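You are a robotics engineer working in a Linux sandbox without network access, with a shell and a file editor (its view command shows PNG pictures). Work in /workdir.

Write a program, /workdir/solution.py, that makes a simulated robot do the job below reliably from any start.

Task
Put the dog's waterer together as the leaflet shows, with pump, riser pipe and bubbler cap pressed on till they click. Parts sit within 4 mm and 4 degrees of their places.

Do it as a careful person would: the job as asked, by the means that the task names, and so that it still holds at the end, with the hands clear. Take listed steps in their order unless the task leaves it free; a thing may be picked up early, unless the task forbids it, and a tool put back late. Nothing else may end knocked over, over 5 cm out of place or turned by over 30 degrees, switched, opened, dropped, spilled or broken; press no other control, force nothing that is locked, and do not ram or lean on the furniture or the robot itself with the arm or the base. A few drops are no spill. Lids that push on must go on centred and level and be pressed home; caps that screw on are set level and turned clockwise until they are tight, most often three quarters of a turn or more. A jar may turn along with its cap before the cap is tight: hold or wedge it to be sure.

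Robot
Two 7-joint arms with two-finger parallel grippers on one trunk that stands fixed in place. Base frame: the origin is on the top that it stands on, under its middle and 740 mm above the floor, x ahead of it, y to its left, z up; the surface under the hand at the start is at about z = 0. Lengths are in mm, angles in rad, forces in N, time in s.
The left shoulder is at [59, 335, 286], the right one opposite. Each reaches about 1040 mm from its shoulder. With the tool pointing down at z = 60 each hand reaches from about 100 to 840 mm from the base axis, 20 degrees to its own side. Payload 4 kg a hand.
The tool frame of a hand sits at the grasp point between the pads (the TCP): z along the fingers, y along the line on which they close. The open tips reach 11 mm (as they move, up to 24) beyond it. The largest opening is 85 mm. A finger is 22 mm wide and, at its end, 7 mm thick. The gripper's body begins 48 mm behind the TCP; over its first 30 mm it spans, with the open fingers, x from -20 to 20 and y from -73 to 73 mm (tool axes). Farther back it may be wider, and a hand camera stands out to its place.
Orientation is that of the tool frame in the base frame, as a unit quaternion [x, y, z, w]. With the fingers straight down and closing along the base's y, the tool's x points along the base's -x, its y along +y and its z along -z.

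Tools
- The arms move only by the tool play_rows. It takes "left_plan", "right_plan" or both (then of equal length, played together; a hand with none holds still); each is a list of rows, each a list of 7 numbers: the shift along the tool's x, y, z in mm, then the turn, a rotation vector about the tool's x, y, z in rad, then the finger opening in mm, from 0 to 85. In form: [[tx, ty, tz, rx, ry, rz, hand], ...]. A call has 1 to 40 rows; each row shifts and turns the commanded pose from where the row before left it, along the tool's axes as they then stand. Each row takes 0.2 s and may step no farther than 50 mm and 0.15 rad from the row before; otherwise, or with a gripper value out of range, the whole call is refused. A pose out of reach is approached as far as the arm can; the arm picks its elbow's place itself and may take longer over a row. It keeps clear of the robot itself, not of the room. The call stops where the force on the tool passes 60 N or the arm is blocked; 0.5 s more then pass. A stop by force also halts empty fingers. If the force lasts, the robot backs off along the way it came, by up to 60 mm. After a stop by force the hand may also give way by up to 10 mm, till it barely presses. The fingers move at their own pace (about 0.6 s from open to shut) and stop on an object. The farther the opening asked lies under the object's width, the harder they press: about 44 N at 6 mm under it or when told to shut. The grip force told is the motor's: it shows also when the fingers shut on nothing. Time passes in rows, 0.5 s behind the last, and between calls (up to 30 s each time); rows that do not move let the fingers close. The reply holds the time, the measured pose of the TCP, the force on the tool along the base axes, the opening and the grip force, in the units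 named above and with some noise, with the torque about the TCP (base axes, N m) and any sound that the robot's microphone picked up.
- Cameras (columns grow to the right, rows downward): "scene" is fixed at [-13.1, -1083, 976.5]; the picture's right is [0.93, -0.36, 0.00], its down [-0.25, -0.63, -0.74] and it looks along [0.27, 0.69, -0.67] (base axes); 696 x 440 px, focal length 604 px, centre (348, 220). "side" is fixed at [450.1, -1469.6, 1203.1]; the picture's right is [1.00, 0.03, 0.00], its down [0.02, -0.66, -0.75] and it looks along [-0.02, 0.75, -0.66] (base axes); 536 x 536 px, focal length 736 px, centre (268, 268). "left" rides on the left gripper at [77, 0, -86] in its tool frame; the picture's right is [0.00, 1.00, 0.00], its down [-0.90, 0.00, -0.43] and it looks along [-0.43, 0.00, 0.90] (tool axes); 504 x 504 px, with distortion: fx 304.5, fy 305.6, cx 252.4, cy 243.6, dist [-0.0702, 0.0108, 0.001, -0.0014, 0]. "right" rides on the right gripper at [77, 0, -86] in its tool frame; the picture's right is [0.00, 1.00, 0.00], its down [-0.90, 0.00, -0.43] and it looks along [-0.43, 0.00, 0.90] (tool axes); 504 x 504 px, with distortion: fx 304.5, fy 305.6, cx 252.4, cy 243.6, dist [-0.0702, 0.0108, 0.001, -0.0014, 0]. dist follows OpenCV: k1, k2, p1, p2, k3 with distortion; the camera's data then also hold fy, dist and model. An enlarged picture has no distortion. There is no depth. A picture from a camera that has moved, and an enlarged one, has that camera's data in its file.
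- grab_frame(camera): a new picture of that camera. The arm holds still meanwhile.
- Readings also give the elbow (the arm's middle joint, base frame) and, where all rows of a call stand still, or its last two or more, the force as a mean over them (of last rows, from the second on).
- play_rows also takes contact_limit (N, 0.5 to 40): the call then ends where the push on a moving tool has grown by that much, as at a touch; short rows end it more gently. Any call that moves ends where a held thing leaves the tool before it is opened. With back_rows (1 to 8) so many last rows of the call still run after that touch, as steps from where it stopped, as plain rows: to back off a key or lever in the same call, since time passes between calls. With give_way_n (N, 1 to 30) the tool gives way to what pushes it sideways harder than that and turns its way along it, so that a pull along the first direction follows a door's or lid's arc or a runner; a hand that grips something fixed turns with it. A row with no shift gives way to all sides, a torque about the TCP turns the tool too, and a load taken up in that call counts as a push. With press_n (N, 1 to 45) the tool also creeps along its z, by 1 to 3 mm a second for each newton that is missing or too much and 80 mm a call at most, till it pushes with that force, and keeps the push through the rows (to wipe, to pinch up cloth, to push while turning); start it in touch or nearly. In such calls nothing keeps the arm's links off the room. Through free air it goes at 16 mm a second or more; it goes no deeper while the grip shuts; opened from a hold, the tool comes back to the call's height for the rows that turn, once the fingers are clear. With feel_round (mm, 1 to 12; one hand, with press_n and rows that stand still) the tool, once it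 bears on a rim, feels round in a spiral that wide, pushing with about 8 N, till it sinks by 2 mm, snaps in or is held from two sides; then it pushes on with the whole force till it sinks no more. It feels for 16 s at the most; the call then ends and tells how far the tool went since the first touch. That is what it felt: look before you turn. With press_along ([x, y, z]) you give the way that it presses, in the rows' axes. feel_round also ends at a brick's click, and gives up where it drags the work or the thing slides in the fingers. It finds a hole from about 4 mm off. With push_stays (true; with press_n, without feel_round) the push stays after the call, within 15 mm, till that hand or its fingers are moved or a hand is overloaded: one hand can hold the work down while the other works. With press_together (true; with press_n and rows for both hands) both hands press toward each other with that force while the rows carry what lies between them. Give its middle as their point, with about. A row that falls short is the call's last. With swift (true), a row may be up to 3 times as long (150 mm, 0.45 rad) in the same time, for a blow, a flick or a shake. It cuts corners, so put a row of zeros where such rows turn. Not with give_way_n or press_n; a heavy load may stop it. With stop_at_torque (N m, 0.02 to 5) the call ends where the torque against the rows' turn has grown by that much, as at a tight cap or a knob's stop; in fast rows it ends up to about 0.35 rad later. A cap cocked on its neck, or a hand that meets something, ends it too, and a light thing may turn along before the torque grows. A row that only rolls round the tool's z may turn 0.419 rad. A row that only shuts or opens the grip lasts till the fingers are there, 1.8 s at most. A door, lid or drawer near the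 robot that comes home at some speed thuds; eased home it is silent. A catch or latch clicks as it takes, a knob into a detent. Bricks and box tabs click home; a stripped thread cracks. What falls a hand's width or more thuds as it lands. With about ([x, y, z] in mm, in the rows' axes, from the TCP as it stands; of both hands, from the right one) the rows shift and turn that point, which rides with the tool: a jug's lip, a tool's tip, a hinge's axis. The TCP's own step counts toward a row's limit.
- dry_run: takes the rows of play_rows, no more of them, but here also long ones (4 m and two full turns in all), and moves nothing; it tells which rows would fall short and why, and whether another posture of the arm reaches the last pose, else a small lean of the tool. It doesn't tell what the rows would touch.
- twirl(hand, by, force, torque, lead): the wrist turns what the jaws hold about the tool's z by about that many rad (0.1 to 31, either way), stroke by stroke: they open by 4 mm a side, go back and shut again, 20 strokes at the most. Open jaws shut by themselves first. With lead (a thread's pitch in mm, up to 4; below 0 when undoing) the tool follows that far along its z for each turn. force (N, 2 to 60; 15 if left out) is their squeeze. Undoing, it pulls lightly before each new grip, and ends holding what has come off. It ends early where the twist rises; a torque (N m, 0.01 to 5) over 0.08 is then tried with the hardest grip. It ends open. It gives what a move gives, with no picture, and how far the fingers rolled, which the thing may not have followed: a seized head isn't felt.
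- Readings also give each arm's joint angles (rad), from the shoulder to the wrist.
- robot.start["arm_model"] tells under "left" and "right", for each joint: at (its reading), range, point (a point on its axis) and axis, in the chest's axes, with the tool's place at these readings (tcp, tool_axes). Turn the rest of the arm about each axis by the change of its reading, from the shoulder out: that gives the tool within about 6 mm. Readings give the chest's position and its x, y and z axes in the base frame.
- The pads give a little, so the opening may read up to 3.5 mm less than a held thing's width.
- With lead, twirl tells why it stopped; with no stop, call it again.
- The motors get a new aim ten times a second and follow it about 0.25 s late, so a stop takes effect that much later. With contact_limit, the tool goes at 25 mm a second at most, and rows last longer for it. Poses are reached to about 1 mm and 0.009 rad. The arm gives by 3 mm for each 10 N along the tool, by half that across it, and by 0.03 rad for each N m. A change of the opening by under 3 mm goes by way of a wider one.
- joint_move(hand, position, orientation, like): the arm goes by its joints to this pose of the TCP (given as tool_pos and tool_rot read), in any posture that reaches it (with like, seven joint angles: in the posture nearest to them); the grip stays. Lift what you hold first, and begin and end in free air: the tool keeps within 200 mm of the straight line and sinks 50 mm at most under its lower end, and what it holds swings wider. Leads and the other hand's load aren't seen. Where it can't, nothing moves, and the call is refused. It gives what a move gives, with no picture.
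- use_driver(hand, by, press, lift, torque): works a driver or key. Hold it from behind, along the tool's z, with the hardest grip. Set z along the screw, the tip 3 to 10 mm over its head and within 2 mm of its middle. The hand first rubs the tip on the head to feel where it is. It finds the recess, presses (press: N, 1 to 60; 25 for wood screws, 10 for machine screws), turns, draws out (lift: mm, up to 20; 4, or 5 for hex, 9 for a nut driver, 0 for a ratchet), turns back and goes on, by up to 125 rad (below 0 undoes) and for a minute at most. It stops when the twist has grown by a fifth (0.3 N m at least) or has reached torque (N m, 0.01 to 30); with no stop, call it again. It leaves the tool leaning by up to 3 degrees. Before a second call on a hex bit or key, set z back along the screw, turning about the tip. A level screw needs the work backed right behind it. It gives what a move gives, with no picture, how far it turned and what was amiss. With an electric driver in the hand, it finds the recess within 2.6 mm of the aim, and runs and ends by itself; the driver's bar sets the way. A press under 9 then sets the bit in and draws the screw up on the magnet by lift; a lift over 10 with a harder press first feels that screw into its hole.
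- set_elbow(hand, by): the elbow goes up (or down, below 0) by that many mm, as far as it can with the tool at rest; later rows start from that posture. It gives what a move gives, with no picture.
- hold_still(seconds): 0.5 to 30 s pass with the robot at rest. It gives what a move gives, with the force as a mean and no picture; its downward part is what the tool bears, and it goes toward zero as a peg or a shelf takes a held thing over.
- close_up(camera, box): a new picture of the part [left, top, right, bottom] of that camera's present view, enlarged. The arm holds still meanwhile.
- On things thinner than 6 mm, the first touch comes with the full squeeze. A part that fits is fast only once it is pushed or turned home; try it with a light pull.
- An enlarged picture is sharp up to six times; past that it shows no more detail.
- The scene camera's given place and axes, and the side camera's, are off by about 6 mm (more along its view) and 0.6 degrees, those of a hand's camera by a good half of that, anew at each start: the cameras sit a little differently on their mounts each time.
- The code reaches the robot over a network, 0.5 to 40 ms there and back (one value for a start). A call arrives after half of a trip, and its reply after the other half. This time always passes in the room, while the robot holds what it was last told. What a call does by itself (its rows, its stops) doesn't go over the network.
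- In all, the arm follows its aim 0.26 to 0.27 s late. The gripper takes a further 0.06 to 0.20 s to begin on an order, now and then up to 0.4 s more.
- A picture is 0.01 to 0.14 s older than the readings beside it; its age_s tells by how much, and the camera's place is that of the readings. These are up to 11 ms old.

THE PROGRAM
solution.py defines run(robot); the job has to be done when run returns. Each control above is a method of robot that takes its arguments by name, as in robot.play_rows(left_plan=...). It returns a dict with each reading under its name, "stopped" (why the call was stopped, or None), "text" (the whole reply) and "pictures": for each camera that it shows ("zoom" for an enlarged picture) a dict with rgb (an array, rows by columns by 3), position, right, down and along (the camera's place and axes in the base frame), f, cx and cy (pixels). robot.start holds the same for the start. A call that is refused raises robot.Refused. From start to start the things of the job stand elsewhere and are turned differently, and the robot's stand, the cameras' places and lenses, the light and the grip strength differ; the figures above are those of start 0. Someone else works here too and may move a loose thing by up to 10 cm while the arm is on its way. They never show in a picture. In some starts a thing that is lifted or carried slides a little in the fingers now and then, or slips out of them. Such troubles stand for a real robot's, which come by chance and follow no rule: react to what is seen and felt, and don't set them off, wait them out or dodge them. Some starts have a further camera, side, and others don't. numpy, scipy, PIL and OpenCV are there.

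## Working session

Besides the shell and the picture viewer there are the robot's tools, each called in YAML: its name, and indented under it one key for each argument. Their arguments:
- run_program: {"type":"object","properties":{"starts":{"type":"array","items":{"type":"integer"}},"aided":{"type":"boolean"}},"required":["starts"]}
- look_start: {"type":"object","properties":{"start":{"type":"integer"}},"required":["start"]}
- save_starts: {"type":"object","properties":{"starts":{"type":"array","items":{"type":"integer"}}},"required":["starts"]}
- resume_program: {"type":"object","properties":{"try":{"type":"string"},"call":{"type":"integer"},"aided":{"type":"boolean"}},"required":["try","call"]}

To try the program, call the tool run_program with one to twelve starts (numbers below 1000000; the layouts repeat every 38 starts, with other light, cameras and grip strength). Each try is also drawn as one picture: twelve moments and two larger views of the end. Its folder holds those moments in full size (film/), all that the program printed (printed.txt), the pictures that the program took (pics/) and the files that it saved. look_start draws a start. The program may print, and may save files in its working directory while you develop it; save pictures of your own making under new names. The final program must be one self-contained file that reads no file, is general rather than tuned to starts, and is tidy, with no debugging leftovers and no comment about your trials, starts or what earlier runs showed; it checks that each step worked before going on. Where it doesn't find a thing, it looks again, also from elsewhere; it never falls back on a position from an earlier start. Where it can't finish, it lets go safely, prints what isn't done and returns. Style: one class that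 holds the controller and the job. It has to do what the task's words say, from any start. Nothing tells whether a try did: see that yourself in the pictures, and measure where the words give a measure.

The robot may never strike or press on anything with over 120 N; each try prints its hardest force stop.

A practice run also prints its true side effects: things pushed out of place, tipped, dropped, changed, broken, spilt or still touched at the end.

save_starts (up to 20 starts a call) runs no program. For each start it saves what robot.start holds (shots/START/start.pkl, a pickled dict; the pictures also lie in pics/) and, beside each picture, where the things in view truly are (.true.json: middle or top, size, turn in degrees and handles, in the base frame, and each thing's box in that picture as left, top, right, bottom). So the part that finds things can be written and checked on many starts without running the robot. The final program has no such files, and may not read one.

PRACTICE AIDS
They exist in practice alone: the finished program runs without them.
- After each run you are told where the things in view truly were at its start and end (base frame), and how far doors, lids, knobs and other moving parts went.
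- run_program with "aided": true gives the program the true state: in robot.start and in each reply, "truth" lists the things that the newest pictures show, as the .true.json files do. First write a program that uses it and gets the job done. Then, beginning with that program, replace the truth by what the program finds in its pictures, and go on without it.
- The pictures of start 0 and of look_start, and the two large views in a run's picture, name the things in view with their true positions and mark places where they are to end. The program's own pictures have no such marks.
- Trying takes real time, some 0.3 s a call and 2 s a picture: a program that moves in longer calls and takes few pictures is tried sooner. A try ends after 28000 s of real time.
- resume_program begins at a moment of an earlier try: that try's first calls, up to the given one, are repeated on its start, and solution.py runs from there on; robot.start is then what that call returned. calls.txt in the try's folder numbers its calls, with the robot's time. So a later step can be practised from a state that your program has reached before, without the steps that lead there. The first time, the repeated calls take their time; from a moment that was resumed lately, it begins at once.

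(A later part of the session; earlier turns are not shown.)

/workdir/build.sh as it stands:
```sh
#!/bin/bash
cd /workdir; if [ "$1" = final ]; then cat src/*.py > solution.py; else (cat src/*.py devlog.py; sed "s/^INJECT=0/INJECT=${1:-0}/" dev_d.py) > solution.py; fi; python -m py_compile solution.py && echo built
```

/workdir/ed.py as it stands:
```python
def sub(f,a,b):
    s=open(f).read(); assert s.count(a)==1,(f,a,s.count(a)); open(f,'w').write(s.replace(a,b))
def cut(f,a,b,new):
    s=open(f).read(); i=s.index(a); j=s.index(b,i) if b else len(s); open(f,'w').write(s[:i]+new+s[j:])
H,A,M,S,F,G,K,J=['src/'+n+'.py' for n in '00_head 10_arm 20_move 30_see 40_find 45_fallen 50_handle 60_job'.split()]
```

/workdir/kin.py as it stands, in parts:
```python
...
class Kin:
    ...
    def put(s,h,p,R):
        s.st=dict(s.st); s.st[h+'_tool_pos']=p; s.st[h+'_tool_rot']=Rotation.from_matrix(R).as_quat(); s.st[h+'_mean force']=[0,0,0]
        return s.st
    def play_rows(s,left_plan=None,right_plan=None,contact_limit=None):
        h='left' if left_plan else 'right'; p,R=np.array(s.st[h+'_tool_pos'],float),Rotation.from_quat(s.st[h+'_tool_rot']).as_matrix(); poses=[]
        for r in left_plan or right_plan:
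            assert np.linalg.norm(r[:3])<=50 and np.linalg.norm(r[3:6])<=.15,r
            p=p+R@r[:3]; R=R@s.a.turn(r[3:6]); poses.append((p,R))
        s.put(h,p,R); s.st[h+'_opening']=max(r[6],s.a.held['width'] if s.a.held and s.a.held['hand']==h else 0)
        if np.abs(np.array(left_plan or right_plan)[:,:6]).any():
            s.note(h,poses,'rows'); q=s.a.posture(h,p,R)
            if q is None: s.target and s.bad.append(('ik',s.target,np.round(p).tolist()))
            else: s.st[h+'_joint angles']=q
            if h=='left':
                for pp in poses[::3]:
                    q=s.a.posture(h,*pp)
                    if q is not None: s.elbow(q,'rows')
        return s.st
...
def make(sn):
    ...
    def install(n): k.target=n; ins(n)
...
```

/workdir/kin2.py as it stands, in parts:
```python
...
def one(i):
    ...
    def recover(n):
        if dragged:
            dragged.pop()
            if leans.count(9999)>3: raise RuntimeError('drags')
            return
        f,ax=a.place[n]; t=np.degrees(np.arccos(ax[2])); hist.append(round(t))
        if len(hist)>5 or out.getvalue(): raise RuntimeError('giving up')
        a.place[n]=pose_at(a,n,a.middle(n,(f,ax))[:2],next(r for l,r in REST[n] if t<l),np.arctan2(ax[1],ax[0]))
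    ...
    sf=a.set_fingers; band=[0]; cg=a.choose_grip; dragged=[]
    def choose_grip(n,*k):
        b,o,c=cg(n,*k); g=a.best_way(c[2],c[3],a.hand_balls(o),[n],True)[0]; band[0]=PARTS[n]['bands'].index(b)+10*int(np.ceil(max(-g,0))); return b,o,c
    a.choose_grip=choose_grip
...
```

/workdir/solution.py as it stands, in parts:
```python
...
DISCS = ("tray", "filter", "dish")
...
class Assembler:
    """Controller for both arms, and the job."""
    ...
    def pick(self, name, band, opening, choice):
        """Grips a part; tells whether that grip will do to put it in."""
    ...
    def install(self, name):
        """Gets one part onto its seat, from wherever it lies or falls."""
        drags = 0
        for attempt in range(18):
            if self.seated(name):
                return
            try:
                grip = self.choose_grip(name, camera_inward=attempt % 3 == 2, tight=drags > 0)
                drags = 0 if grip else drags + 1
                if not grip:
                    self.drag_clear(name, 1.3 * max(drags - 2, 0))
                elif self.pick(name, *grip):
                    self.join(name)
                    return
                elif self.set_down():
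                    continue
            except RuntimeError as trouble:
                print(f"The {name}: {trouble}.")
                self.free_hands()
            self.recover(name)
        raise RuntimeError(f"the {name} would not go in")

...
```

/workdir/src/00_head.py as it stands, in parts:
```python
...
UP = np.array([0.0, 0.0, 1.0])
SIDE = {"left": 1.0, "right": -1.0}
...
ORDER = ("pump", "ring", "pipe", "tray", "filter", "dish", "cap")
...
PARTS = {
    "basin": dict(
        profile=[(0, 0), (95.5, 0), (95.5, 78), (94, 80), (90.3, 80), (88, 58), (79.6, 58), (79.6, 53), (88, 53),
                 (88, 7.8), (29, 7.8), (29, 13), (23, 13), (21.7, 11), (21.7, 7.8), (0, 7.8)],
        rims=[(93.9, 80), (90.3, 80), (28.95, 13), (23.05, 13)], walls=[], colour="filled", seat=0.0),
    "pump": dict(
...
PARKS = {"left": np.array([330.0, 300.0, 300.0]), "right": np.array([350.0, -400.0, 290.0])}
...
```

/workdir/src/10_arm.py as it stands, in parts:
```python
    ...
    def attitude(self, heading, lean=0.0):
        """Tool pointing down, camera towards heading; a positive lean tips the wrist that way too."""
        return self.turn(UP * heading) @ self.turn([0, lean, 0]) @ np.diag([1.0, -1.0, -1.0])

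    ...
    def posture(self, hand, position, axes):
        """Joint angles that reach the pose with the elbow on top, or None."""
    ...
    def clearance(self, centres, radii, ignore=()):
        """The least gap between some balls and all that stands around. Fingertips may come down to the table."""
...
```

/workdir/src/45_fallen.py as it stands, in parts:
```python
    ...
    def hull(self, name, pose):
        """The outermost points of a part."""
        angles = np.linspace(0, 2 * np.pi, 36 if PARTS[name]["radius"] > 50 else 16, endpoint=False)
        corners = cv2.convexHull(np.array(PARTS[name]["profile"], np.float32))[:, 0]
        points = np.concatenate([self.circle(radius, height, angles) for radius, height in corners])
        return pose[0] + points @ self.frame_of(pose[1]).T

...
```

```bash
cd /workdir; export OMP_NUM_THREADS=1 OPENBLAS_NUM_THREADS=1; cat > w5.py <<'EOF'
from kin import *
import io,contextlib
WALL={0:570,1:520,2:570,3:570,4:570,5:470,6:620,7:470,8:570,9:470,10:470,11:470,12:470,13:520,14:620,15:570,16:470,17:470,18:420,19:570,20:420,21:470,22:570,23:620,24:570,25:520,26:570,27:470,28:520,29:620,30:570,31:570,32:570,33:470,34:520,35:570,36:570,37:420}
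def one(i):
    rng=np.random.default_rng(i); sn=i%38; a,k,tr=make(sn); n=ORDER[rng.integers(7)] if i%2 else ('tray','filter')[rng.integers(2)]
    for name, (foot, _) in a.place.items(): a.walls = np.maximum(a.walls, foot[:2] + PARTS[name]["radius"] + [45, 10])
    for o in ORDER[:ORDER.index(n)]: a.done.append(o); a.place[o]=(tr['basin']+UP*PARTS[o]['seat'],UP); a.sounds+=['snap']*PARTS[o]['clicks']
    for h in SIDE: k.put(h,PARKS[h],a.attitude(SIDE[h]*np.pi/2)); k.st[h+'_joint angles']=a.posture(h,PARKS[h],a.attitude(SIDE[h]*np.pi/2))
    a.state=k.st
    for _ in range(999):
        th=rng.uniform(0,6.28); p=(tr[n]+rng.uniform(60,100)*np.array([np.cos(th),np.sin(th),0]),UP); H=a.hull(n,p)
        w=a.walls.copy(); a.walls=np.array([w[0],WALL[sn]]); ok=a.clearance(H,np.zeros(len(H)),[n])>2; a.walls=w
        if ok and H[:,0].min()>-100: break
    a.place[n]=p; out=io.StringIO(); ok=True; cnt=[0]
    def recover(n):
        cnt[0]+=1
        if cnt[0]>3: raise RuntimeError('giving up')
        f,ax=a.place[n]; a.place[n]=(f*[1,1,0],UP)
    a.recover=recover
    with contextlib.redirect_stdout(out):
        try: a.install(n)
        except RuntimeError as e: ok=False
    return ok,f"{i} L{sn} {n} {p[0][:2].round().tolist()} elb {k.elb} worst {k.worst[:2]} {k.bad[:1]} {k.downs} rec {cnt[0]} {out.getvalue()[:80].strip()}",k.elb[0]>351 or out.getvalue() or k.worst[0]<0 or cnt[0]
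n=m=0
for i in range(int(sys.argv[1]),int(sys.argv[2])):
    ok,s,odd=one(i); n+=ok; m+=1
    if not ok or odd: print(ok,s,flush=True)
print(n,m)
EOF
time python w5.py 0 760
```

```text
True 230 L2 filter [430.0, 425.0] elb (252, 'swing', 'filter', [149.0, 345.0, 697.0]) worst (13.0, 'rows') [] ['filter'] rec 1 The filter: there is no free way to carry it.
True 282 L16 filter [291.0, 264.0] elb (338, 'swing', 'filter', [33.0, 338.0, 706.0]) worst (10.8, 'rows') [] ['filter'] rec 1 The filter: there is no free way to carry it.
False 294 L28 tray [152.0, 210.0] elb (338, 'swing', 'tray', [33.0, 338.0, 706.0]) worst (6.7, 'rows') [('reach', 'tray', [152.0, 204.0, -0.0])] ['tray', 'tray', 'tray', 'tray', 'tray', 'tray', 'tray', 'tray'] rec 4 The tray: there is no free spot to put it down.
The tray: there is no free spot
True 295 L29 ring [628.0, -160.0] elb (0, '') worst (7.5, 'rows') [] ['ring'] rec 1 The ring: there is no free way to carry it.
True 320 L16 tray [221.0, 165.0] elb (339, 'swing', 'tray', [39.0, 339.0, 706.0]) worst (16.0, 'rows') [] ['tray'] rec 1 The tray: there is no free way to carry it.
True 484 L28 filter [544.0, 253.0] elb (338, 'swing', 'filter', [33.0, 338.0, 706.0]) worst (3.5, 'rows') [] ['filter'] rec 1 The filter: there is no free way to carry it.
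True 649 L3 filter [556.0, 349.0] elb (265, 'swing', 'filter', [33.0, 338.0, 706.0]) worst (16.0, 'rows') [] ['filter'] rec 1 The filter: there is no free way to carry it.
True 675 L29 filter [634.0, 456.0] elb (213, 'swing', 'filter', [-2.0, 341.0, 702.0]) worst (10.0, 'rows') [] ['filter'] rec 1 The filter: there is no free way to carry it.
True 686 L2 filter [447.0, 425.0] elb (249, 'swing', 'filter', [145.0, 342.0, 698.0]) worst (13.0, 'rows') [] ['filter'] rec 1 The filter: there is no free way to carry it.
False 736 L14 tray [205.0, 341.0] elb (219, 'swing', 'tray', [149.0, 361.0, 696.0]) worst (6.7, 'rows') [] ['tray', 'tray', 'tray', 'tray', 'tray', 'tray', 'tray', 'tray'] rec 4 The tray: there is no free spot to put it down.
The tray: there is no free spot
758 760
real	5m19.377s
user	5m15.783s
sys	0m0.706s
```

```bash
cd /workdir; export OMP_NUM_THREADS=1 OPENBLAS_NUM_THREADS=1; python - <<'EOF'
from ed import *
sub(J,'''                elif self.pick(name, *grip):
''','''                elif self.pick(name, *grip) or (name in DISCS and attempt > 1):    # a disc may go in with any grip
''')
EOF
python w5.py 294 295; python w5.py 736 737; sed -i 's/    def choose_grip(n,\*k):/    def choose_grip(n,**k):/; s/b,o,c=cg(n,\*k); g=/r=cg(n,**k)\n        if not r: dragged.append(1); leans.append(9999); return r\n        b,o,c=r; g=/' kin2.py; time python kin2.py table 0 150; ./build.sh final; awk 'length>120' solution.py
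```

```text
True 294 L28 tray [152.0, 210.0] elb (338, 'swing', 'tray', [33.0, 338.0, 706.0]) worst (6.7, 'rows') [] ['tray', 'tray', 'tray', 'tray'] rec 2 The tray: there is no free spot to put it down.
The tray: there is no free spot
1 1
True 736 L14 tray [205.0, 341.0] elb (219, 'swing', 'tray', [149.0, 361.0, 696.0]) worst (6.7, 'rows') [] ['tray', 'tray', 'tray', 'tray'] rec 2 The tray: there is no free spot to put it down.
The tray: there is no free spot
1 1
True 0 pump [515.0, -541.0] r549 [142, 28] leans [60, 0] worst (-0.0, 'rows') []  5s
True 1 pipe [448.0, -397.0] r378 [94.5, 18.0] leans [12, 0] worst (4.9, 'rows') []  2s
False 26 cap [667.0, -201.0] r361 [55] leans [9999, 9999, 9999, 9999] worst (13.5, 'rows') []  5s
False 121 cap [417.0, -483.0] r359 [180, 87, 87, 87, 87, 87] leans [44, 44, 44, 44, 44] worst (7.0, 'rows') []  20s
148 150
built
real	2m30.162s
user	4m54.429s
sys	0m0.409s
```

run_program:
  starts: [324]

```text
start 324: the program ran to its end; ended at 479 s after 327 calls; force stops 0; side effects: none; picture: runs/040_start324/film.png
truly, at the start (base frame, mm): waterer basin middle [366.0, -159.0, 40.0], turned -94.0 degrees; foam ring middle [91.0, -444.0, 12.0], turned 8.0 degrees; filter tray middle [385.0, 54.0, 10.0], turned -2.0 degrees; carbon filter middle [249.0, 291.0, 9.0], turned 119.0 degrees; drinking dish middle [286.0, -386.0, 12.0], turned -81.0 degrees; waterer pump middle [473.0, -444.0, 21.0], turned 35.0 degrees; riser pipe middle [208.0, -164.0, 38.0], turned 146.0 degrees; bubbler cap middle [293.0, -589.0, 13.0], turned 24.0 degrees; dog waterer leaflet middle [602.0, -40.0, 133.0], turned -91.0 degrees
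truly, at the end (base frame, mm): waterer basin middle [365.0, -159.0, 40.0], turned -94.0 degrees; filter tray middle [365.0, -159.0, 68.0], turned -18.0 degrees; carbon filter middle [366.0, -159.0, 70.0], turned 73.0 degrees; drinking dish middle [366.0, -158.0, 86.0], turned -42.0 degrees; waterer pump middle [365.0, -159.0, 29.0], turned 87.0 degrees; riser pipe middle [365.0, -159.0, 76.0], turned 126.0 degrees; bubbler cap middle [365.0, -159.0, 115.0], turned 104.0 degrees
The pump: the fingers did not get all the way to it.
The filter: it is not between the fingers.
The waterer is put together.
```

View /workdir/runs/040_start324/film.png

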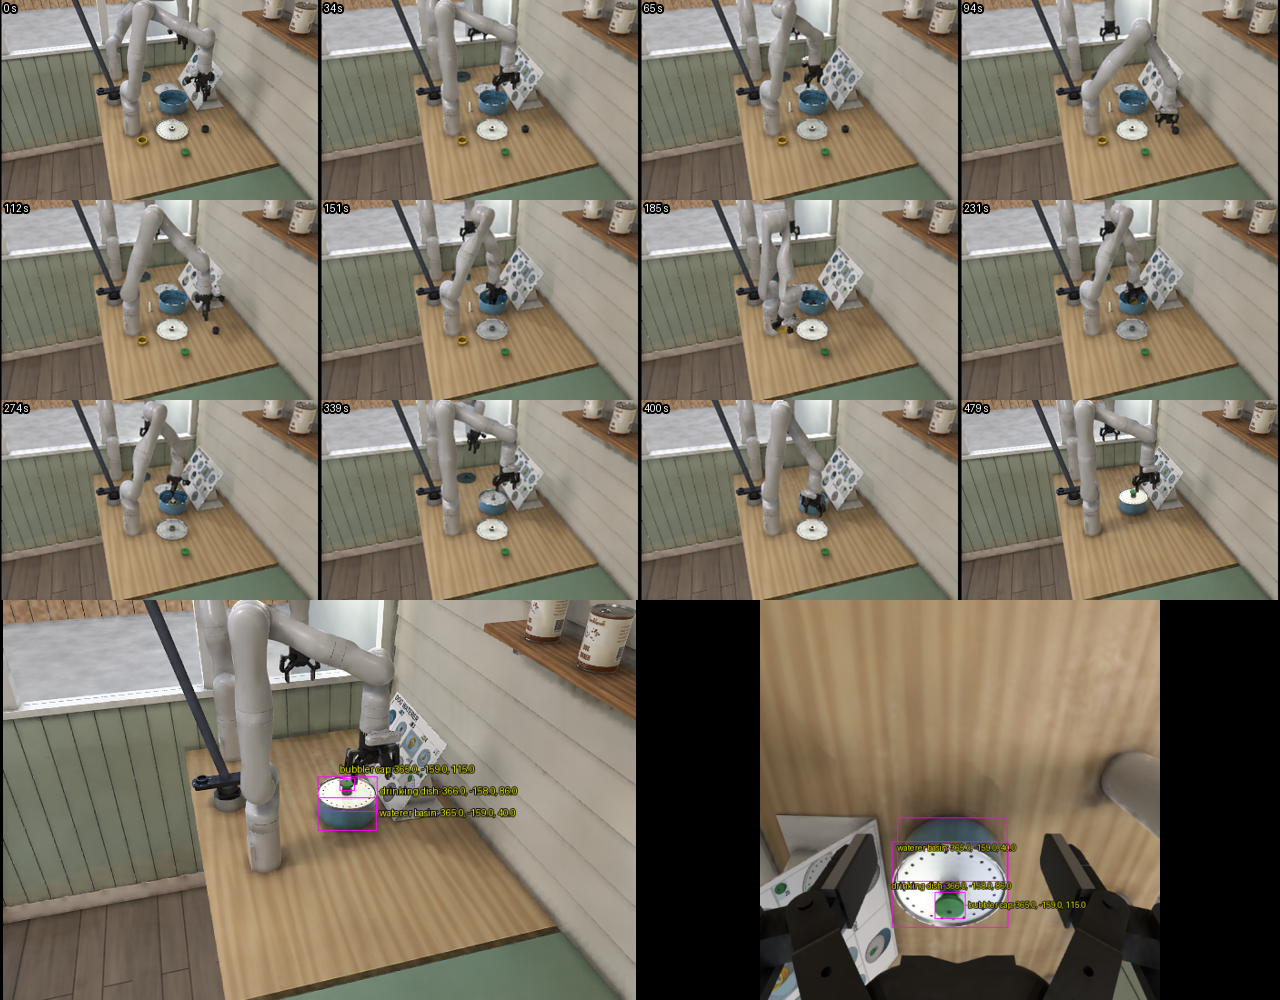

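```bash
cd /workdir; cat > strip.py <<'EOF'
import sys,glob,cv2,numpy as np
def strip(run,lo,hi,out='v/a.png',size=220,cols=8):
    fs=[f for f in sorted(glob.glob(f'runs/{run}/pics/*.png')) if lo<=int(f.split('/')[-1][:3])<=hi]
    a=[]
    for f in fs:
        x=cv2.resize(cv2.imread(f),(size,size),interpolation=cv2.INTER_AREA); cv2.putText(x,f.split('/')[-1][:-4],(4,14),0,.5,(0,0,255),1); a.append(x)
    while len(a)%cols: a.append(a[0]*0)
    cv2.imwrite(out,np.vstack([np.hstack(a[i:i+cols]) for i in range(0,len(a),cols)]))
if __name__=='__main__': strip(sys.argv[1],int(sys.argv[2]),int(sys.argv[3]),size=int(sys.argv[4]) if sys.argv[4:] else 220,cols=int(sys.argv[5]) if sys.argv[5:] else 8)
EOF
python strip.py 040_start324 50 215 190 8
```

```text
(no output)
```

View /workdir/v/a.png

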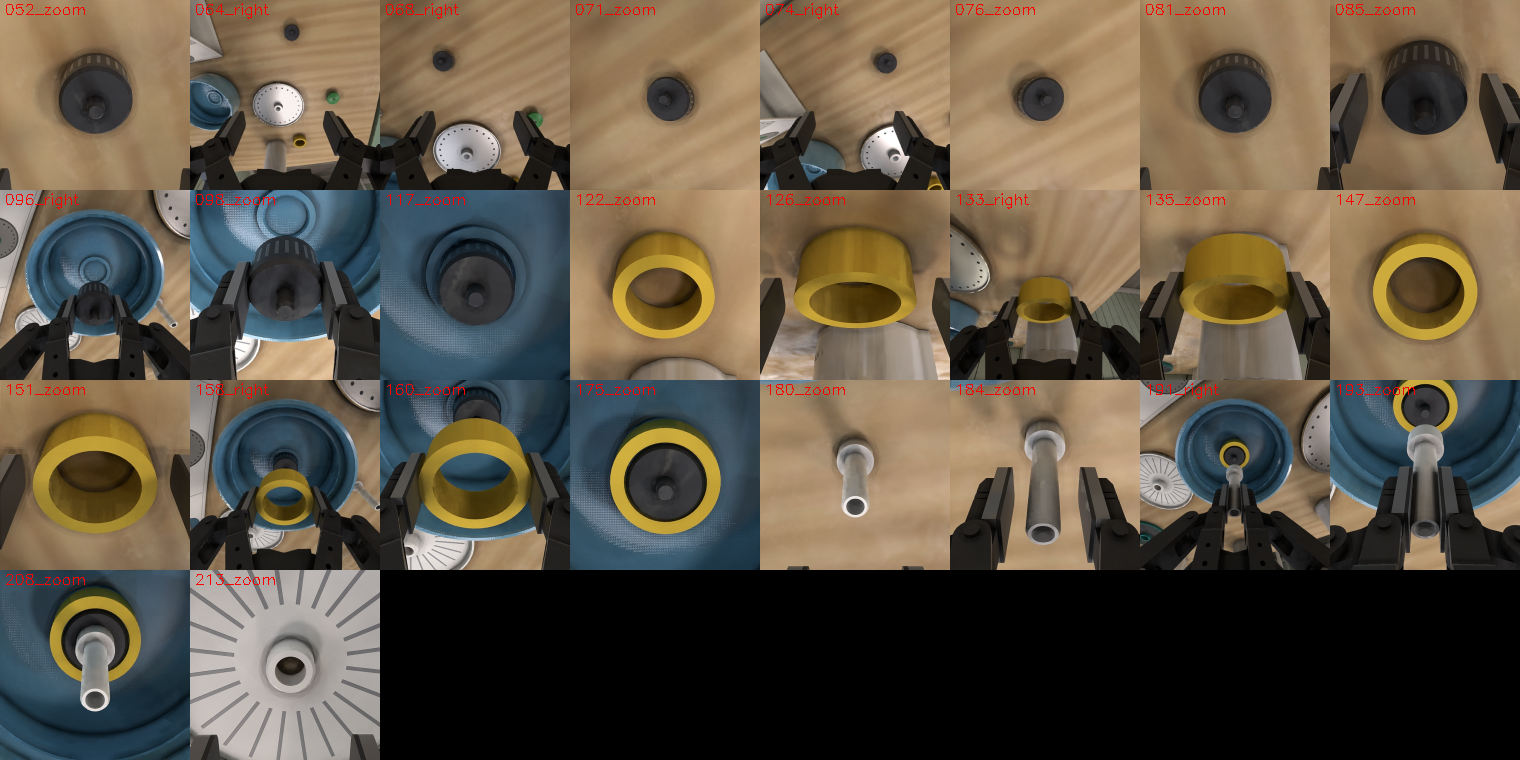

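```bash
cd /workdir; cp solution.py old/solution_final_040.py; (cat src/*.py; cat <<'EOF'

def run(robot):
    st = dict(robot.start); pics = {}
    for h in SIDE: pics[h] = robot.grab_frame(camera=h)["pictures"][h]
    st["pictures"] = pics
    class R:
        start = st; Refused = robot.Refused
        def __getattr__(s, k):
            def call(**kw):
                r = getattr(robot, k)(**kw)
                if k in ("joint_move", "play_rows"): print(k, r["left_tool_pos"], "elbow", r["left_elbow"], r["stopped"])
                return r
            return call
    a = Assembler(R()); b = np.array([366., -159, 0]); a.leaflet = np.array([505.56, -37.63, -0.03])
    a.place = dict(basin=(b, UP), filter=(np.array([249., 291, 0]), UP), dish=(np.array([286., -386, 0]), UP), cap=(np.array([293., -589, 0]), UP))
    for n in ORDER[:4]: a.done.append(n); a.place[n] = (b + UP * PARTS[n]["seat"], UP)
    a.recover("filter"); print("found", a.place["filter"])
EOF
) > solution.py
```

```text
(no output)
```

resume_program:
  try: "038_start324"
  call: 194

```text
start 324: the program ran to its end; ended at 311 s after 16 calls; force stops 0; side effects: none; picture: runs/041_start324/film.png
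truly, at the start (base frame, mm): waterer basin middle [366.0, -159.0, 40.0], turned -94.0 degrees; foam ring middle [91.0, -444.0, 12.0], turned 8.0 degrees; filter tray middle [385.0, 54.0, 10.0], turned -2.0 degrees; carbon filter middle [249.0, 291.0, 9.0], turned 119.0 degrees; drinking dish middle [286.0, -386.0, 12.0], turned -81.0 degrees; waterer pump middle [473.0, -444.0, 21.0], turned 35.0 degrees; riser pipe middle [208.0, -164.0, 38.0], turned 146.0 degrees; bubbler cap middle [293.0, -589.0, 13.0], turned 24.0 degrees; dog waterer leaflet middle [602.0, -40.0, 133.0], turned -91.0 degrees
truly, at the end (base frame, mm): waterer basin middle [366.0, -159.0, 40.0], turned -94.0 degrees; filter tray middle [366.0, -159.0, 68.0], turned -22.0 degrees; carbon filter middle [153.0, 282.0, 9.0], turned 119.0 degrees; drinking dish middle [286.0, -386.0, 12.0], turned -81.0 degrees; waterer pump middle [366.0, -159.0, 29.0], turned 76.0 degrees; riser pipe middle [366.0, -159.0, 76.0], turned 117.0 degrees; bubbler cap middle [293.0, -589.0, 13.0], turned 24.0 degrees
joint_move [259.3, 319.0, 290.2] elbow [-37.5, 344.9, 693.7] None
play_rows [259.3, 319.0, 290.1] elbow [-36.8, 346.9, 699.5] None
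joint_move [193.5, 264.4, 180.0] elbow [99.2, 319.8, 703.7] None
play_rows [167.8, 199.8, 180.6] elbow [106.0, 307.6, 702.8] None
play_rows [167.8, 199.8, 180.5] elbow [106.0, 307.6, 702.8] None
play_rows [167.8, 199.8, 180.6] elbow [106.0, 307.6, 702.8] None
play_rows [218.4, 329.7, 179.9] elbow [107.8, 328.3, 704.8] None
play_rows [218.4, 329.3, 179.9] elbow [109.0, 322.3, 702.4] None
play_rows [218.4, 329.3, 179.9] elbow [108.9, 321.9, 704.8] None
found (array([154.95628749, 282.76890689,  -1.31203444]), array([0.00165878, 0.00244714, 0.99999563]))
```

```bash
cd /workdir; ./build.sh final; cmp solution.py old/solution_final_040.py && echo same
```

```text
built
same
```

run_program:
  starts: [326,327,328,329,330,331,332,333,334,335,336,337]

```text
start 326: the program ran to its end; ended at 460 s after 307 calls; force stops 0; side effects: none; picture: runs/042_start326/film.png
truly, at the start (base frame, mm): waterer basin middle [321.0, -28.0, 40.0], turned -84.0 degrees; foam ring middle [301.0, -446.0, 12.0], turned -130.0 degrees; filter tray middle [302.0, 242.0, 10.0], turned -167.0 degrees; carbon filter middle [544.0, 342.0, 9.0], turned -106.0 degrees; drinking dish middle [337.0, -266.0, 12.0], turned -88.0 degrees; waterer pump middle [532.0, -385.0, 21.0], turned 150.0 degrees; riser pipe middle [516.0, 110.0, 38.0], turned -138.0 degrees; bubbler cap middle [494.0, -202.0, 13.0], turned -153.0 degrees; dog waterer leaflet middle [653.0, 18.0, 133.0], turned -91.0 degrees
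truly, at the end (base frame, mm): waterer basin middle [321.0, -28.0, 40.0], turned -84.0 degrees; foam ring middle [322.0, -28.0, 25.0], turned -81.0 degrees; filter tray middle [320.0, -30.0, 68.0], turned 163.0 degrees; carbon filter middle [321.0, -30.0, 70.0], turned -170.0 degrees; drinking dish middle [320.0, -29.0, 86.0], turned -49.0 degrees; waterer pump middle [321.0, -28.0, 29.0], turned -143.0 degrees; riser pipe middle [321.0, -28.0, 76.0], turned -168.0 degrees; bubbler cap middle [321.0, -28.0, 115.0], turned -123.0 degrees
The pump: the right hand was stopped: stopped in row 7 (right hand): the held thing left the tool; the commanded pose is now the measured one.
The ring: it is not where it was seen.
The waterer is put together.

start 327: the program ran to its end; ended at 416 s after 264 calls; force stops 0; side effects: none; picture: runs/042_start327/film.png
truly, at the start (base frame, mm): waterer basin middle [213.0, 10.0, 40.0], turned 3.0 degrees; foam ring middle [410.0, -325.0, 12.0], turned -60.0 degrees; filter tray middle [213.0, 234.0, 10.0], turned -88.0 degrees; carbon filter middle [449.0, 467.0, 9.0], turned -54.0 degrees; drinking dish middle [211.0, -211.0, 12.0], turned -89.0 degrees; waterer pump middle [531.0, -177.0, 21.0], turned -19.0 degrees; riser pipe middle [451.0, 208.0, 38.0], turned -144.0 degrees; bubbler cap middle [414.0, -414.0, 13.0], turned 58.0 degrees; dog waterer leaflet middle [610.0, 91.0, 133.0], turned -91.0 degrees
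truly, at the end (base frame, mm): waterer basin middle [213.0, 10.0, 40.0], turned 3.0 degrees; filter tray middle [213.0, 10.0, 68.0], turned -118.0 degrees; carbon filter middle [213.0, 10.0, 70.0], turned -134.0 degrees; drinking dish middle [213.0, 9.0, 86.0], turned -59.0 degrees; waterer pump middle [213.0, 10.0, 29.0], turned 31.0 degrees; riser pipe middle [214.0, 10.0, 76.0], turned 166.0 degrees; bubbler cap middle [214.0, 10.0, 115.0], turned 138.0 degrees; dog waterer leaflet middle [610.0, 91.0, 133.0], turned -91.0 degrees
The waterer is put together.

start 328: the program ran to its end; ended at 462 s after 278 calls; force stops 0; side effects: none; picture: runs/042_start328/film.png
truly, at the start (base frame, mm): waterer basin middle [368.0, -10.0, 40.0], turned -90.0 degrees; foam ring middle [209.0, -431.0, 12.0], turned -113.0 degrees; filter tray middle [262.0, 211.0, 10.0], turned -86.0 degrees; carbon filter middle [500.0, 424.0, 9.0], turned 174.0 degrees; drinking dish middle [348.0, -255.0, 12.0], turned -91.0 degrees; waterer pump middle [302.0, -490.0, 21.0], turned -143.0 degrees; riser pipe middle [161.0, -67.0, 38.0], turned 123.0 degrees; bubbler cap middle [523.0, -303.0, 13.0], turned -122.0 degrees; dog waterer leaflet middle [635.0, 72.0, 133.0], turned -94.0 degrees
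truly, at the end (base frame, mm): waterer basin middle [368.0, -10.0, 40.0], turned -90.0 degrees; foam ring middle [367.0, -10.0, 25.0], turned -34.0 degrees; filter tray middle [368.0, -9.0, 68.0], turned -106.0 degrees; carbon filter middle [369.0, -9.0, 70.0], turned 114.0 degrees; drinking dish middle [368.0, -9.0, 86.0], turned -64.0 degrees; waterer pump middle [368.0, -10.0, 29.0], turned -63.0 degrees; riser pipe middle [368.0, -10.0, 76.0], turned 104.0 degrees; bubbler cap middle [368.0, -10.0, 115.0], turned -83.0 degrees; dog waterer leaflet middle [635.0, 72.0, 133.0], turned -94.0 degrees
The pump: it is not where it was seen.
The waterer is put together.

start 329: the program ran to its end; ended at 416 s after 266 calls; force stops 0; side effects: none; picture: runs/042_start329/film.png
truly, at the start (base frame, mm): waterer basin middle [276.0, -73.0, 40.0], turned -102.0 degrees; foam ring middle [490.0, -342.0, 12.0], turned -143.0 degrees; filter tray middle [129.0, 154.0, 10.0], turned 94.0 degrees; carbon filter middle [379.0, 257.0, 9.0], turned -16.0 degrees; drinking dish middle [290.0, -315.0, 12.0], turned 79.0 degrees; waterer pump middle [178.0, -525.0, 21.0], turned -138.0 degrees; riser pipe middle [330.0, -558.0, 38.0], turned 114.0 degrees; bubbler cap middle [444.0, -514.0, 13.0], turned -17.0 degrees; dog waterer leaflet middle [606.0, -37.0, 133.0], turned -92.0 degrees
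truly, at the end (base frame, mm): waterer basin middle [276.0, -73.0, 40.0], turned -102.0 degrees; foam ring middle [276.0, -73.0, 25.0], turned -93.0 degrees; filter tray middle [275.0, -72.0, 68.0], turned 94.0 degrees; carbon filter middle [275.0, -72.0, 70.0], turned -66.0 degrees; drinking dish middle [276.0, -73.0, 86.0], turned 115.0 degrees; waterer pump middle [276.0, -73.0, 29.0], turned -25.0 degrees; riser pipe middle [276.0, -73.0, 76.0], turned -156.0 degrees; bubbler cap middle [276.0, -73.0, 115.0], turned 63.0 degrees
The waterer is put together.

start 330: the program ran to its end; ended at 515 s after 338 calls; force stops 0; side effects: none; picture: runs/042_start330/film.png
truly, at the start (base frame, mm): waterer basin middle [350.0, -30.0, 40.0], turned -90.0 degrees; foam ring middle [236.0, -489.0, 12.0], turned -16.0 degrees; filter tray middle [433.0, 187.0, 10.0], turned -100.0 degrees; carbon filter middle [568.0, 421.0, 9.0], turned 150.0 degrees; drinking dish middle [221.0, -254.0, 12.0], turned -1.0 degrees; waterer pump middle [418.0, -387.0, 21.0], turned -145.0 degrees; riser pipe middle [524.0, -341.0, 38.0], turned -115.0 degrees; bubbler cap middle [597.0, -261.0, 13.0], turned 173.0 degrees; dog waterer leaflet middle [662.0, 40.0, 133.0], turned -91.0 degrees
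truly, at the end (base frame, mm): waterer basin middle [350.0, -30.0, 40.0], turned -90.0 degrees; foam ring middle [351.0, -30.0, 25.0], turned 74.0 degrees; filter tray middle [349.0, -30.0, 68.0], turned -130.0 degrees; carbon filter middle [349.0, -31.0, 70.0], turned 101.0 degrees; drinking dish middle [350.0, -29.0, 86.0], turned -35.0 degrees; waterer pump middle [350.0, -30.0, 29.0], turned -95.0 degrees; riser pipe middle [350.0, -30.0, 76.0], turned -82.0 degrees; bubbler cap middle [350.0, -30.0, 115.0], turned -147.0 degrees
The filter: the left hand was stopped: stopped in row 9 (left hand): the held thing left the tool; the commanded pose is now the measured one.
The filter: it is not between the fingers.
The dish: the right arm was stopped: stopped (right hand): the held thing left the tool; the commanded pose is now the measured one.
The waterer is put together.

start 331: the program ran to its end; ended at 433 s after 300 calls; force stops 0; side effects: none; picture: runs/042_start331/film.png
truly, at the start (base frame, mm): waterer basin middle [231.0, -136.0, 40.0], turned -95.0 degrees; foam ring middle [499.0, -426.0, 12.0], turned 176.0 degrees; filter tray middle [174.0, 118.0, 10.0], turned -3.0 degrees; carbon filter middle [392.0, 314.0, 9.0], turned 103.0 degrees; drinking dish middle [218.0, -361.0, 12.0], turned -89.0 degrees; waterer pump middle [409.0, -538.0, 21.0], turned 81.0 degrees; riser pipe middle [426.0, -305.0, 38.0], turned 46.0 degrees; bubbler cap middle [50.0, -506.0, 13.0], turned 98.0 degrees; dog waterer leaflet middle [536.0, -47.0, 133.0], turned -86.0 degrees
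truly, at the end (base frame, mm): waterer basin middle [231.0, -136.0, 40.0], turned -95.0 degrees; foam ring middle [231.0, -136.0, 25.0], turned -124.0 degrees; filter tray middle [233.0, -136.0, 68.0], turned -12.0 degrees; carbon filter middle [232.0, -136.0, 70.0], turned 34.0 degrees; drinking dish middle [232.0, -136.0, 86.0], turned -27.0 degrees; waterer pump middle [231.0, -136.0, 29.0], turned 161.0 degrees; riser pipe middle [231.0, -136.0, 76.0], turned 85.0 degrees; bubbler cap middle [231.0, -136.0, 115.0], turned -108.0 degrees; dog waterer leaflet middle [536.0, -47.0, 133.0], turned -86.0 degrees
The filter: it is not between the fingers.
The cap: it is not between the fingers.
The waterer is put together.

start 332: the program ran to its end; ended at 399 s after 259 calls; force stops 0; side effects: none; picture: runs/042_start332/film.png
truly, at the start (base frame, mm): waterer basin middle [238.0, -75.0, 40.0], turned -95.0 degrees; foam ring middle [313.0, -510.0, 12.0], turned -131.0 degrees; filter tray middle [186.0, 144.0, 10.0], turned -87.0 degrees; carbon filter middle [462.0, 301.0, 9.0], turned 74.0 degrees; drinking dish middle [251.0, -323.0, 12.0], turned -75.0 degrees; waterer pump middle [217.0, -546.0, 21.0], turned 31.0 degrees; riser pipe middle [502.0, -474.0, 38.0], turned 91.0 degrees; bubbler cap middle [450.0, -335.0, 13.0], turned -112.0 degrees; dog waterer leaflet middle [534.0, -54.0, 133.0], turned -80.0 degrees
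truly, at the end (base frame, mm): waterer basin middle [238.0, -75.0, 40.0], turned -95.0 degrees; foam ring middle [238.0, -75.0, 25.0], turned -41.0 degrees; filter tray middle [238.0, -76.0, 68.0], turned -97.0 degrees; carbon filter middle [238.0, -76.0, 70.0], turned 14.0 degrees; drinking dish middle [237.0, -75.0, 86.0], turned -15.0 degrees; waterer pump middle [238.0, -75.0, 29.0], turned 141.0 degrees; riser pipe middle [238.0, -75.0, 76.0], turned 161.0 degrees; bubbler cap middle [238.0, -75.0, 115.0], turned -52.0 degrees; dog waterer leaflet middle [534.0, -54.0, 133.0], turned -80.0 degrees
The waterer is put together.

start 333: the program ran to its end; ended at 431 s after 262 calls; force stops 0; side effects: none; picture: runs/042_start333/film.png
truly, at the start (base frame, mm): waterer basin middle [358.0, 17.0, 40.0], turned 95.0 degrees; foam ring middle [661.0, -230.0, 12.0], turned -118.0 degrees; filter tray middle [296.0, 318.0, 10.0], turned 5.0 degrees; carbon filter middle [558.0, 470.0, 9.0], turned 175.0 degrees; drinking dish middle [272.0, -217.0, 12.0], turned -4.0 degrees; waterer pump middle [354.0, -375.0, 21.0], turned 175.0 degrees; riser pipe middle [447.0, -253.0, 38.0], turned -144.0 degrees; bubbler cap middle [522.0, -187.0, 13.0], turned 168.0 degrees; dog waterer leaflet middle [599.0, 110.0, 133.0], turned -92.0 degrees
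truly, at the end (base frame, mm): waterer basin middle [358.0, 17.0, 40.0], turned 95.0 degrees; foam ring middle [358.0, 18.0, 25.0], turned -78.0 degrees; filter tray middle [360.0, 17.0, 68.0], turned -49.0 degrees; carbon filter middle [360.0, 17.0, 70.0], turned 115.0 degrees; drinking dish middle [358.0, 18.0, 86.0], turned 16.0 degrees; waterer pump middle [358.0, 17.0, 29.0], turned -122.0 degrees; riser pipe middle [358.0, 17.0, 76.0], turned -112.0 degrees; bubbler cap middle [358.0, 17.0, 115.0], turned -163.0 degrees; dog waterer leaflet middle [599.0, 110.0, 133.0], turned -92.0 degrees
The waterer is put together.

start 334: the program ran to its end; ended at 433 s after 276 calls; force stops 0; side effects: none; picture: runs/042_start334/film.png
truly, at the start (base frame, mm): waterer basin middle [314.0, -61.0, 40.0], turned -70.0 degrees; foam ring middle [184.0, -458.0, 12.0], turned -104.0 degrees; filter tray middle [263.0, 187.0, 10.0], turned -92.0 degrees; carbon filter middle [402.0, 418.0, 9.0], turned -100.0 degrees; drinking dish middle [525.0, -373.0, 12.0], turned -118.0 degrees; waterer pump middle [350.0, -495.0, 21.0], turned 32.0 degrees; riser pipe middle [391.0, 199.0, 38.0], turned -28.0 degrees; bubbler cap middle [151.0, -344.0, 13.0], turned -161.0 degrees; dog waterer leaflet middle [624.0, 40.0, 133.0], turned -90.0 degrees
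truly, at the end (base frame, mm): waterer basin middle [314.0, -61.0, 40.0], turned -70.0 degrees; foam ring middle [313.0, -61.0, 25.0], turned -5.0 degrees; filter tray middle [314.0, -62.0, 68.0], turned -112.0 degrees; carbon filter middle [315.0, -63.0, 70.0], turned -170.0 degrees; drinking dish middle [314.0, -60.0, 86.0], turned -67.0 degrees; waterer pump middle [314.0, -61.0, 29.0], turned 112.0 degrees; riser pipe middle [314.0, -61.0, 76.0], turned -68.0 degrees; bubbler cap middle [314.0, -61.0, 115.0], turned -101.0 degrees; dog waterer leaflet middle [624.0, 40.0, 133.0], turned -90.0 degrees
The waterer is put together.

start 335: the program ran to its end; ended at 387 s after 248 calls; force stops 0; side effects: none; picture: runs/042_start335/film.png
truly, at the start (base frame, mm): waterer basin middle [296.0, -19.0, 40.0], turned -172.0 degrees; foam ring middle [431.0, -186.0, 12.0], turned 169.0 degrees; filter tray middle [330.0, 195.0, 10.0], turned -90.0 degrees; carbon filter middle [494.0, 425.0, 9.0], turned 29.0 degrees; drinking dish middle [251.0, -278.0, 12.0], turned 68.0 degrees; waterer pump middle [206.0, -464.0, 21.0], turned 176.0 degrees; riser pipe middle [467.0, -105.0, 38.0], turned 146.0 degrees; bubbler cap middle [509.0, -24.0, 13.0], turned -9.0 degrees; dog waterer leaflet middle [658.0, 28.0, 133.0], turned -93.0 degrees
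truly, at the end (base frame, mm): waterer basin middle [296.0, -19.0, 40.0], turned -172.0 degrees; foam ring middle [295.0, -20.0, 25.0], turned -161.0 degrees; filter tray middle [296.0, -20.0, 68.0], turned -120.0 degrees; carbon filter middle [296.0, -21.0, 70.0], turned -41.0 degrees; drinking dish middle [297.0, -20.0, 86.0], turned 109.0 degrees; waterer pump middle [296.0, -19.0, 29.0], turned -85.0 degrees; riser pipe middle [296.0, -19.0, 76.0], turned 166.0 degrees; bubbler cap middle [296.0, -19.0, 115.0], turned 11.0 degrees
The waterer is put together.

start 336: the program ran to its end; ended at 439 s after 272 calls; force stops 0; side effects: none; picture: runs/042_start336/film.png
truly, at the start (base frame, mm): waterer basin middle [365.0, -14.0, 40.0], turned -87.0 degrees; foam ring middle [336.0, -458.0, 12.0], turned 132.0 degrees; filter tray middle [330.0, 195.0, 10.0], turned -90.0 degrees; carbon filter middle [336.0, 433.0, 9.0], turned -30.0 degrees; drinking dish middle [365.0, -282.0, 12.0], turned 95.0 degrees; waterer pump middle [564.0, -298.0, 21.0], turned -38.0 degrees; riser pipe middle [184.0, -21.0, 38.0], turned 148.0 degrees; bubbler cap middle [516.0, -133.0, 13.0], turned -112.0 degrees; dog waterer leaflet middle [667.0, 42.0, 133.0], turned -89.0 degrees
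truly, at the end (base frame, mm): waterer basin middle [365.0, -14.0, 40.0], turned -87.0 degrees; foam ring middle [364.0, -15.0, 25.0], turned -157.0 degrees; filter tray middle [364.0, -15.0, 68.0], turned -110.0 degrees; carbon filter middle [364.0, -15.0, 70.0], turned -100.0 degrees; drinking dish middle [365.0, -14.0, 86.0], turned 134.0 degrees; waterer pump middle [365.0, -14.0, 29.0], turned 2.0 degrees; riser pipe middle [365.0, -14.0, 76.0], turned 128.0 degrees; bubbler cap middle [365.0, -14.0, 115.0], turned -91.0 degrees
The waterer is put together.

start 337: the program ran to its end; ended at 384 s after 247 calls; force stops 0; side effects: none; picture: runs/042_start337/film.png
truly, at the start (base frame, mm): waterer basin middle [403.0, -120.0, 40.0], turned -97.0 degrees; foam ring middle [555.0, -449.0, 12.0], turned -75.0 degrees; filter tray middle [171.0, 121.0, 10.0], turned -76.0 degrees; carbon filter middle [394.0, 231.0, 9.0], turned -110.0 degrees; drinking dish middle [300.0, -563.0, 12.0], turned 66.0 degrees; waterer pump middle [469.0, -300.0, 21.0], turned 27.0 degrees; riser pipe middle [248.0, -368.0, 38.0], turned 40.0 degrees; bubbler cap middle [538.0, -535.0, 13.0], turned 114.0 degrees; dog waterer leaflet middle [647.0, -64.0, 133.0], turned -86.0 degrees
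truly, at the end (base frame, mm): waterer basin middle [403.0, -120.0, 40.0], turned -97.0 degrees; foam ring middle [402.0, -119.0, 25.0], turned -25.0 degrees; filter tray middle [402.0, -121.0, 68.0], turned -65.0 degrees; carbon filter middle [401.0, -121.0, 70.0], turned -150.0 degrees; drinking dish middle [403.0, -119.0, 86.0], turned 146.0 degrees; waterer pump middle [403.0, -120.0, 29.0], turned 57.0 degrees; riser pipe middle [403.0, -120.0, 76.0], turned 80.0 degrees; bubbler cap middle [403.0, -120.0, 115.0], turned 164.0 degrees
The waterer is put together.
```

```bash
cd /workdir; python strip.py 042_start330 180 400 190 8
```

```text
(no output)
```

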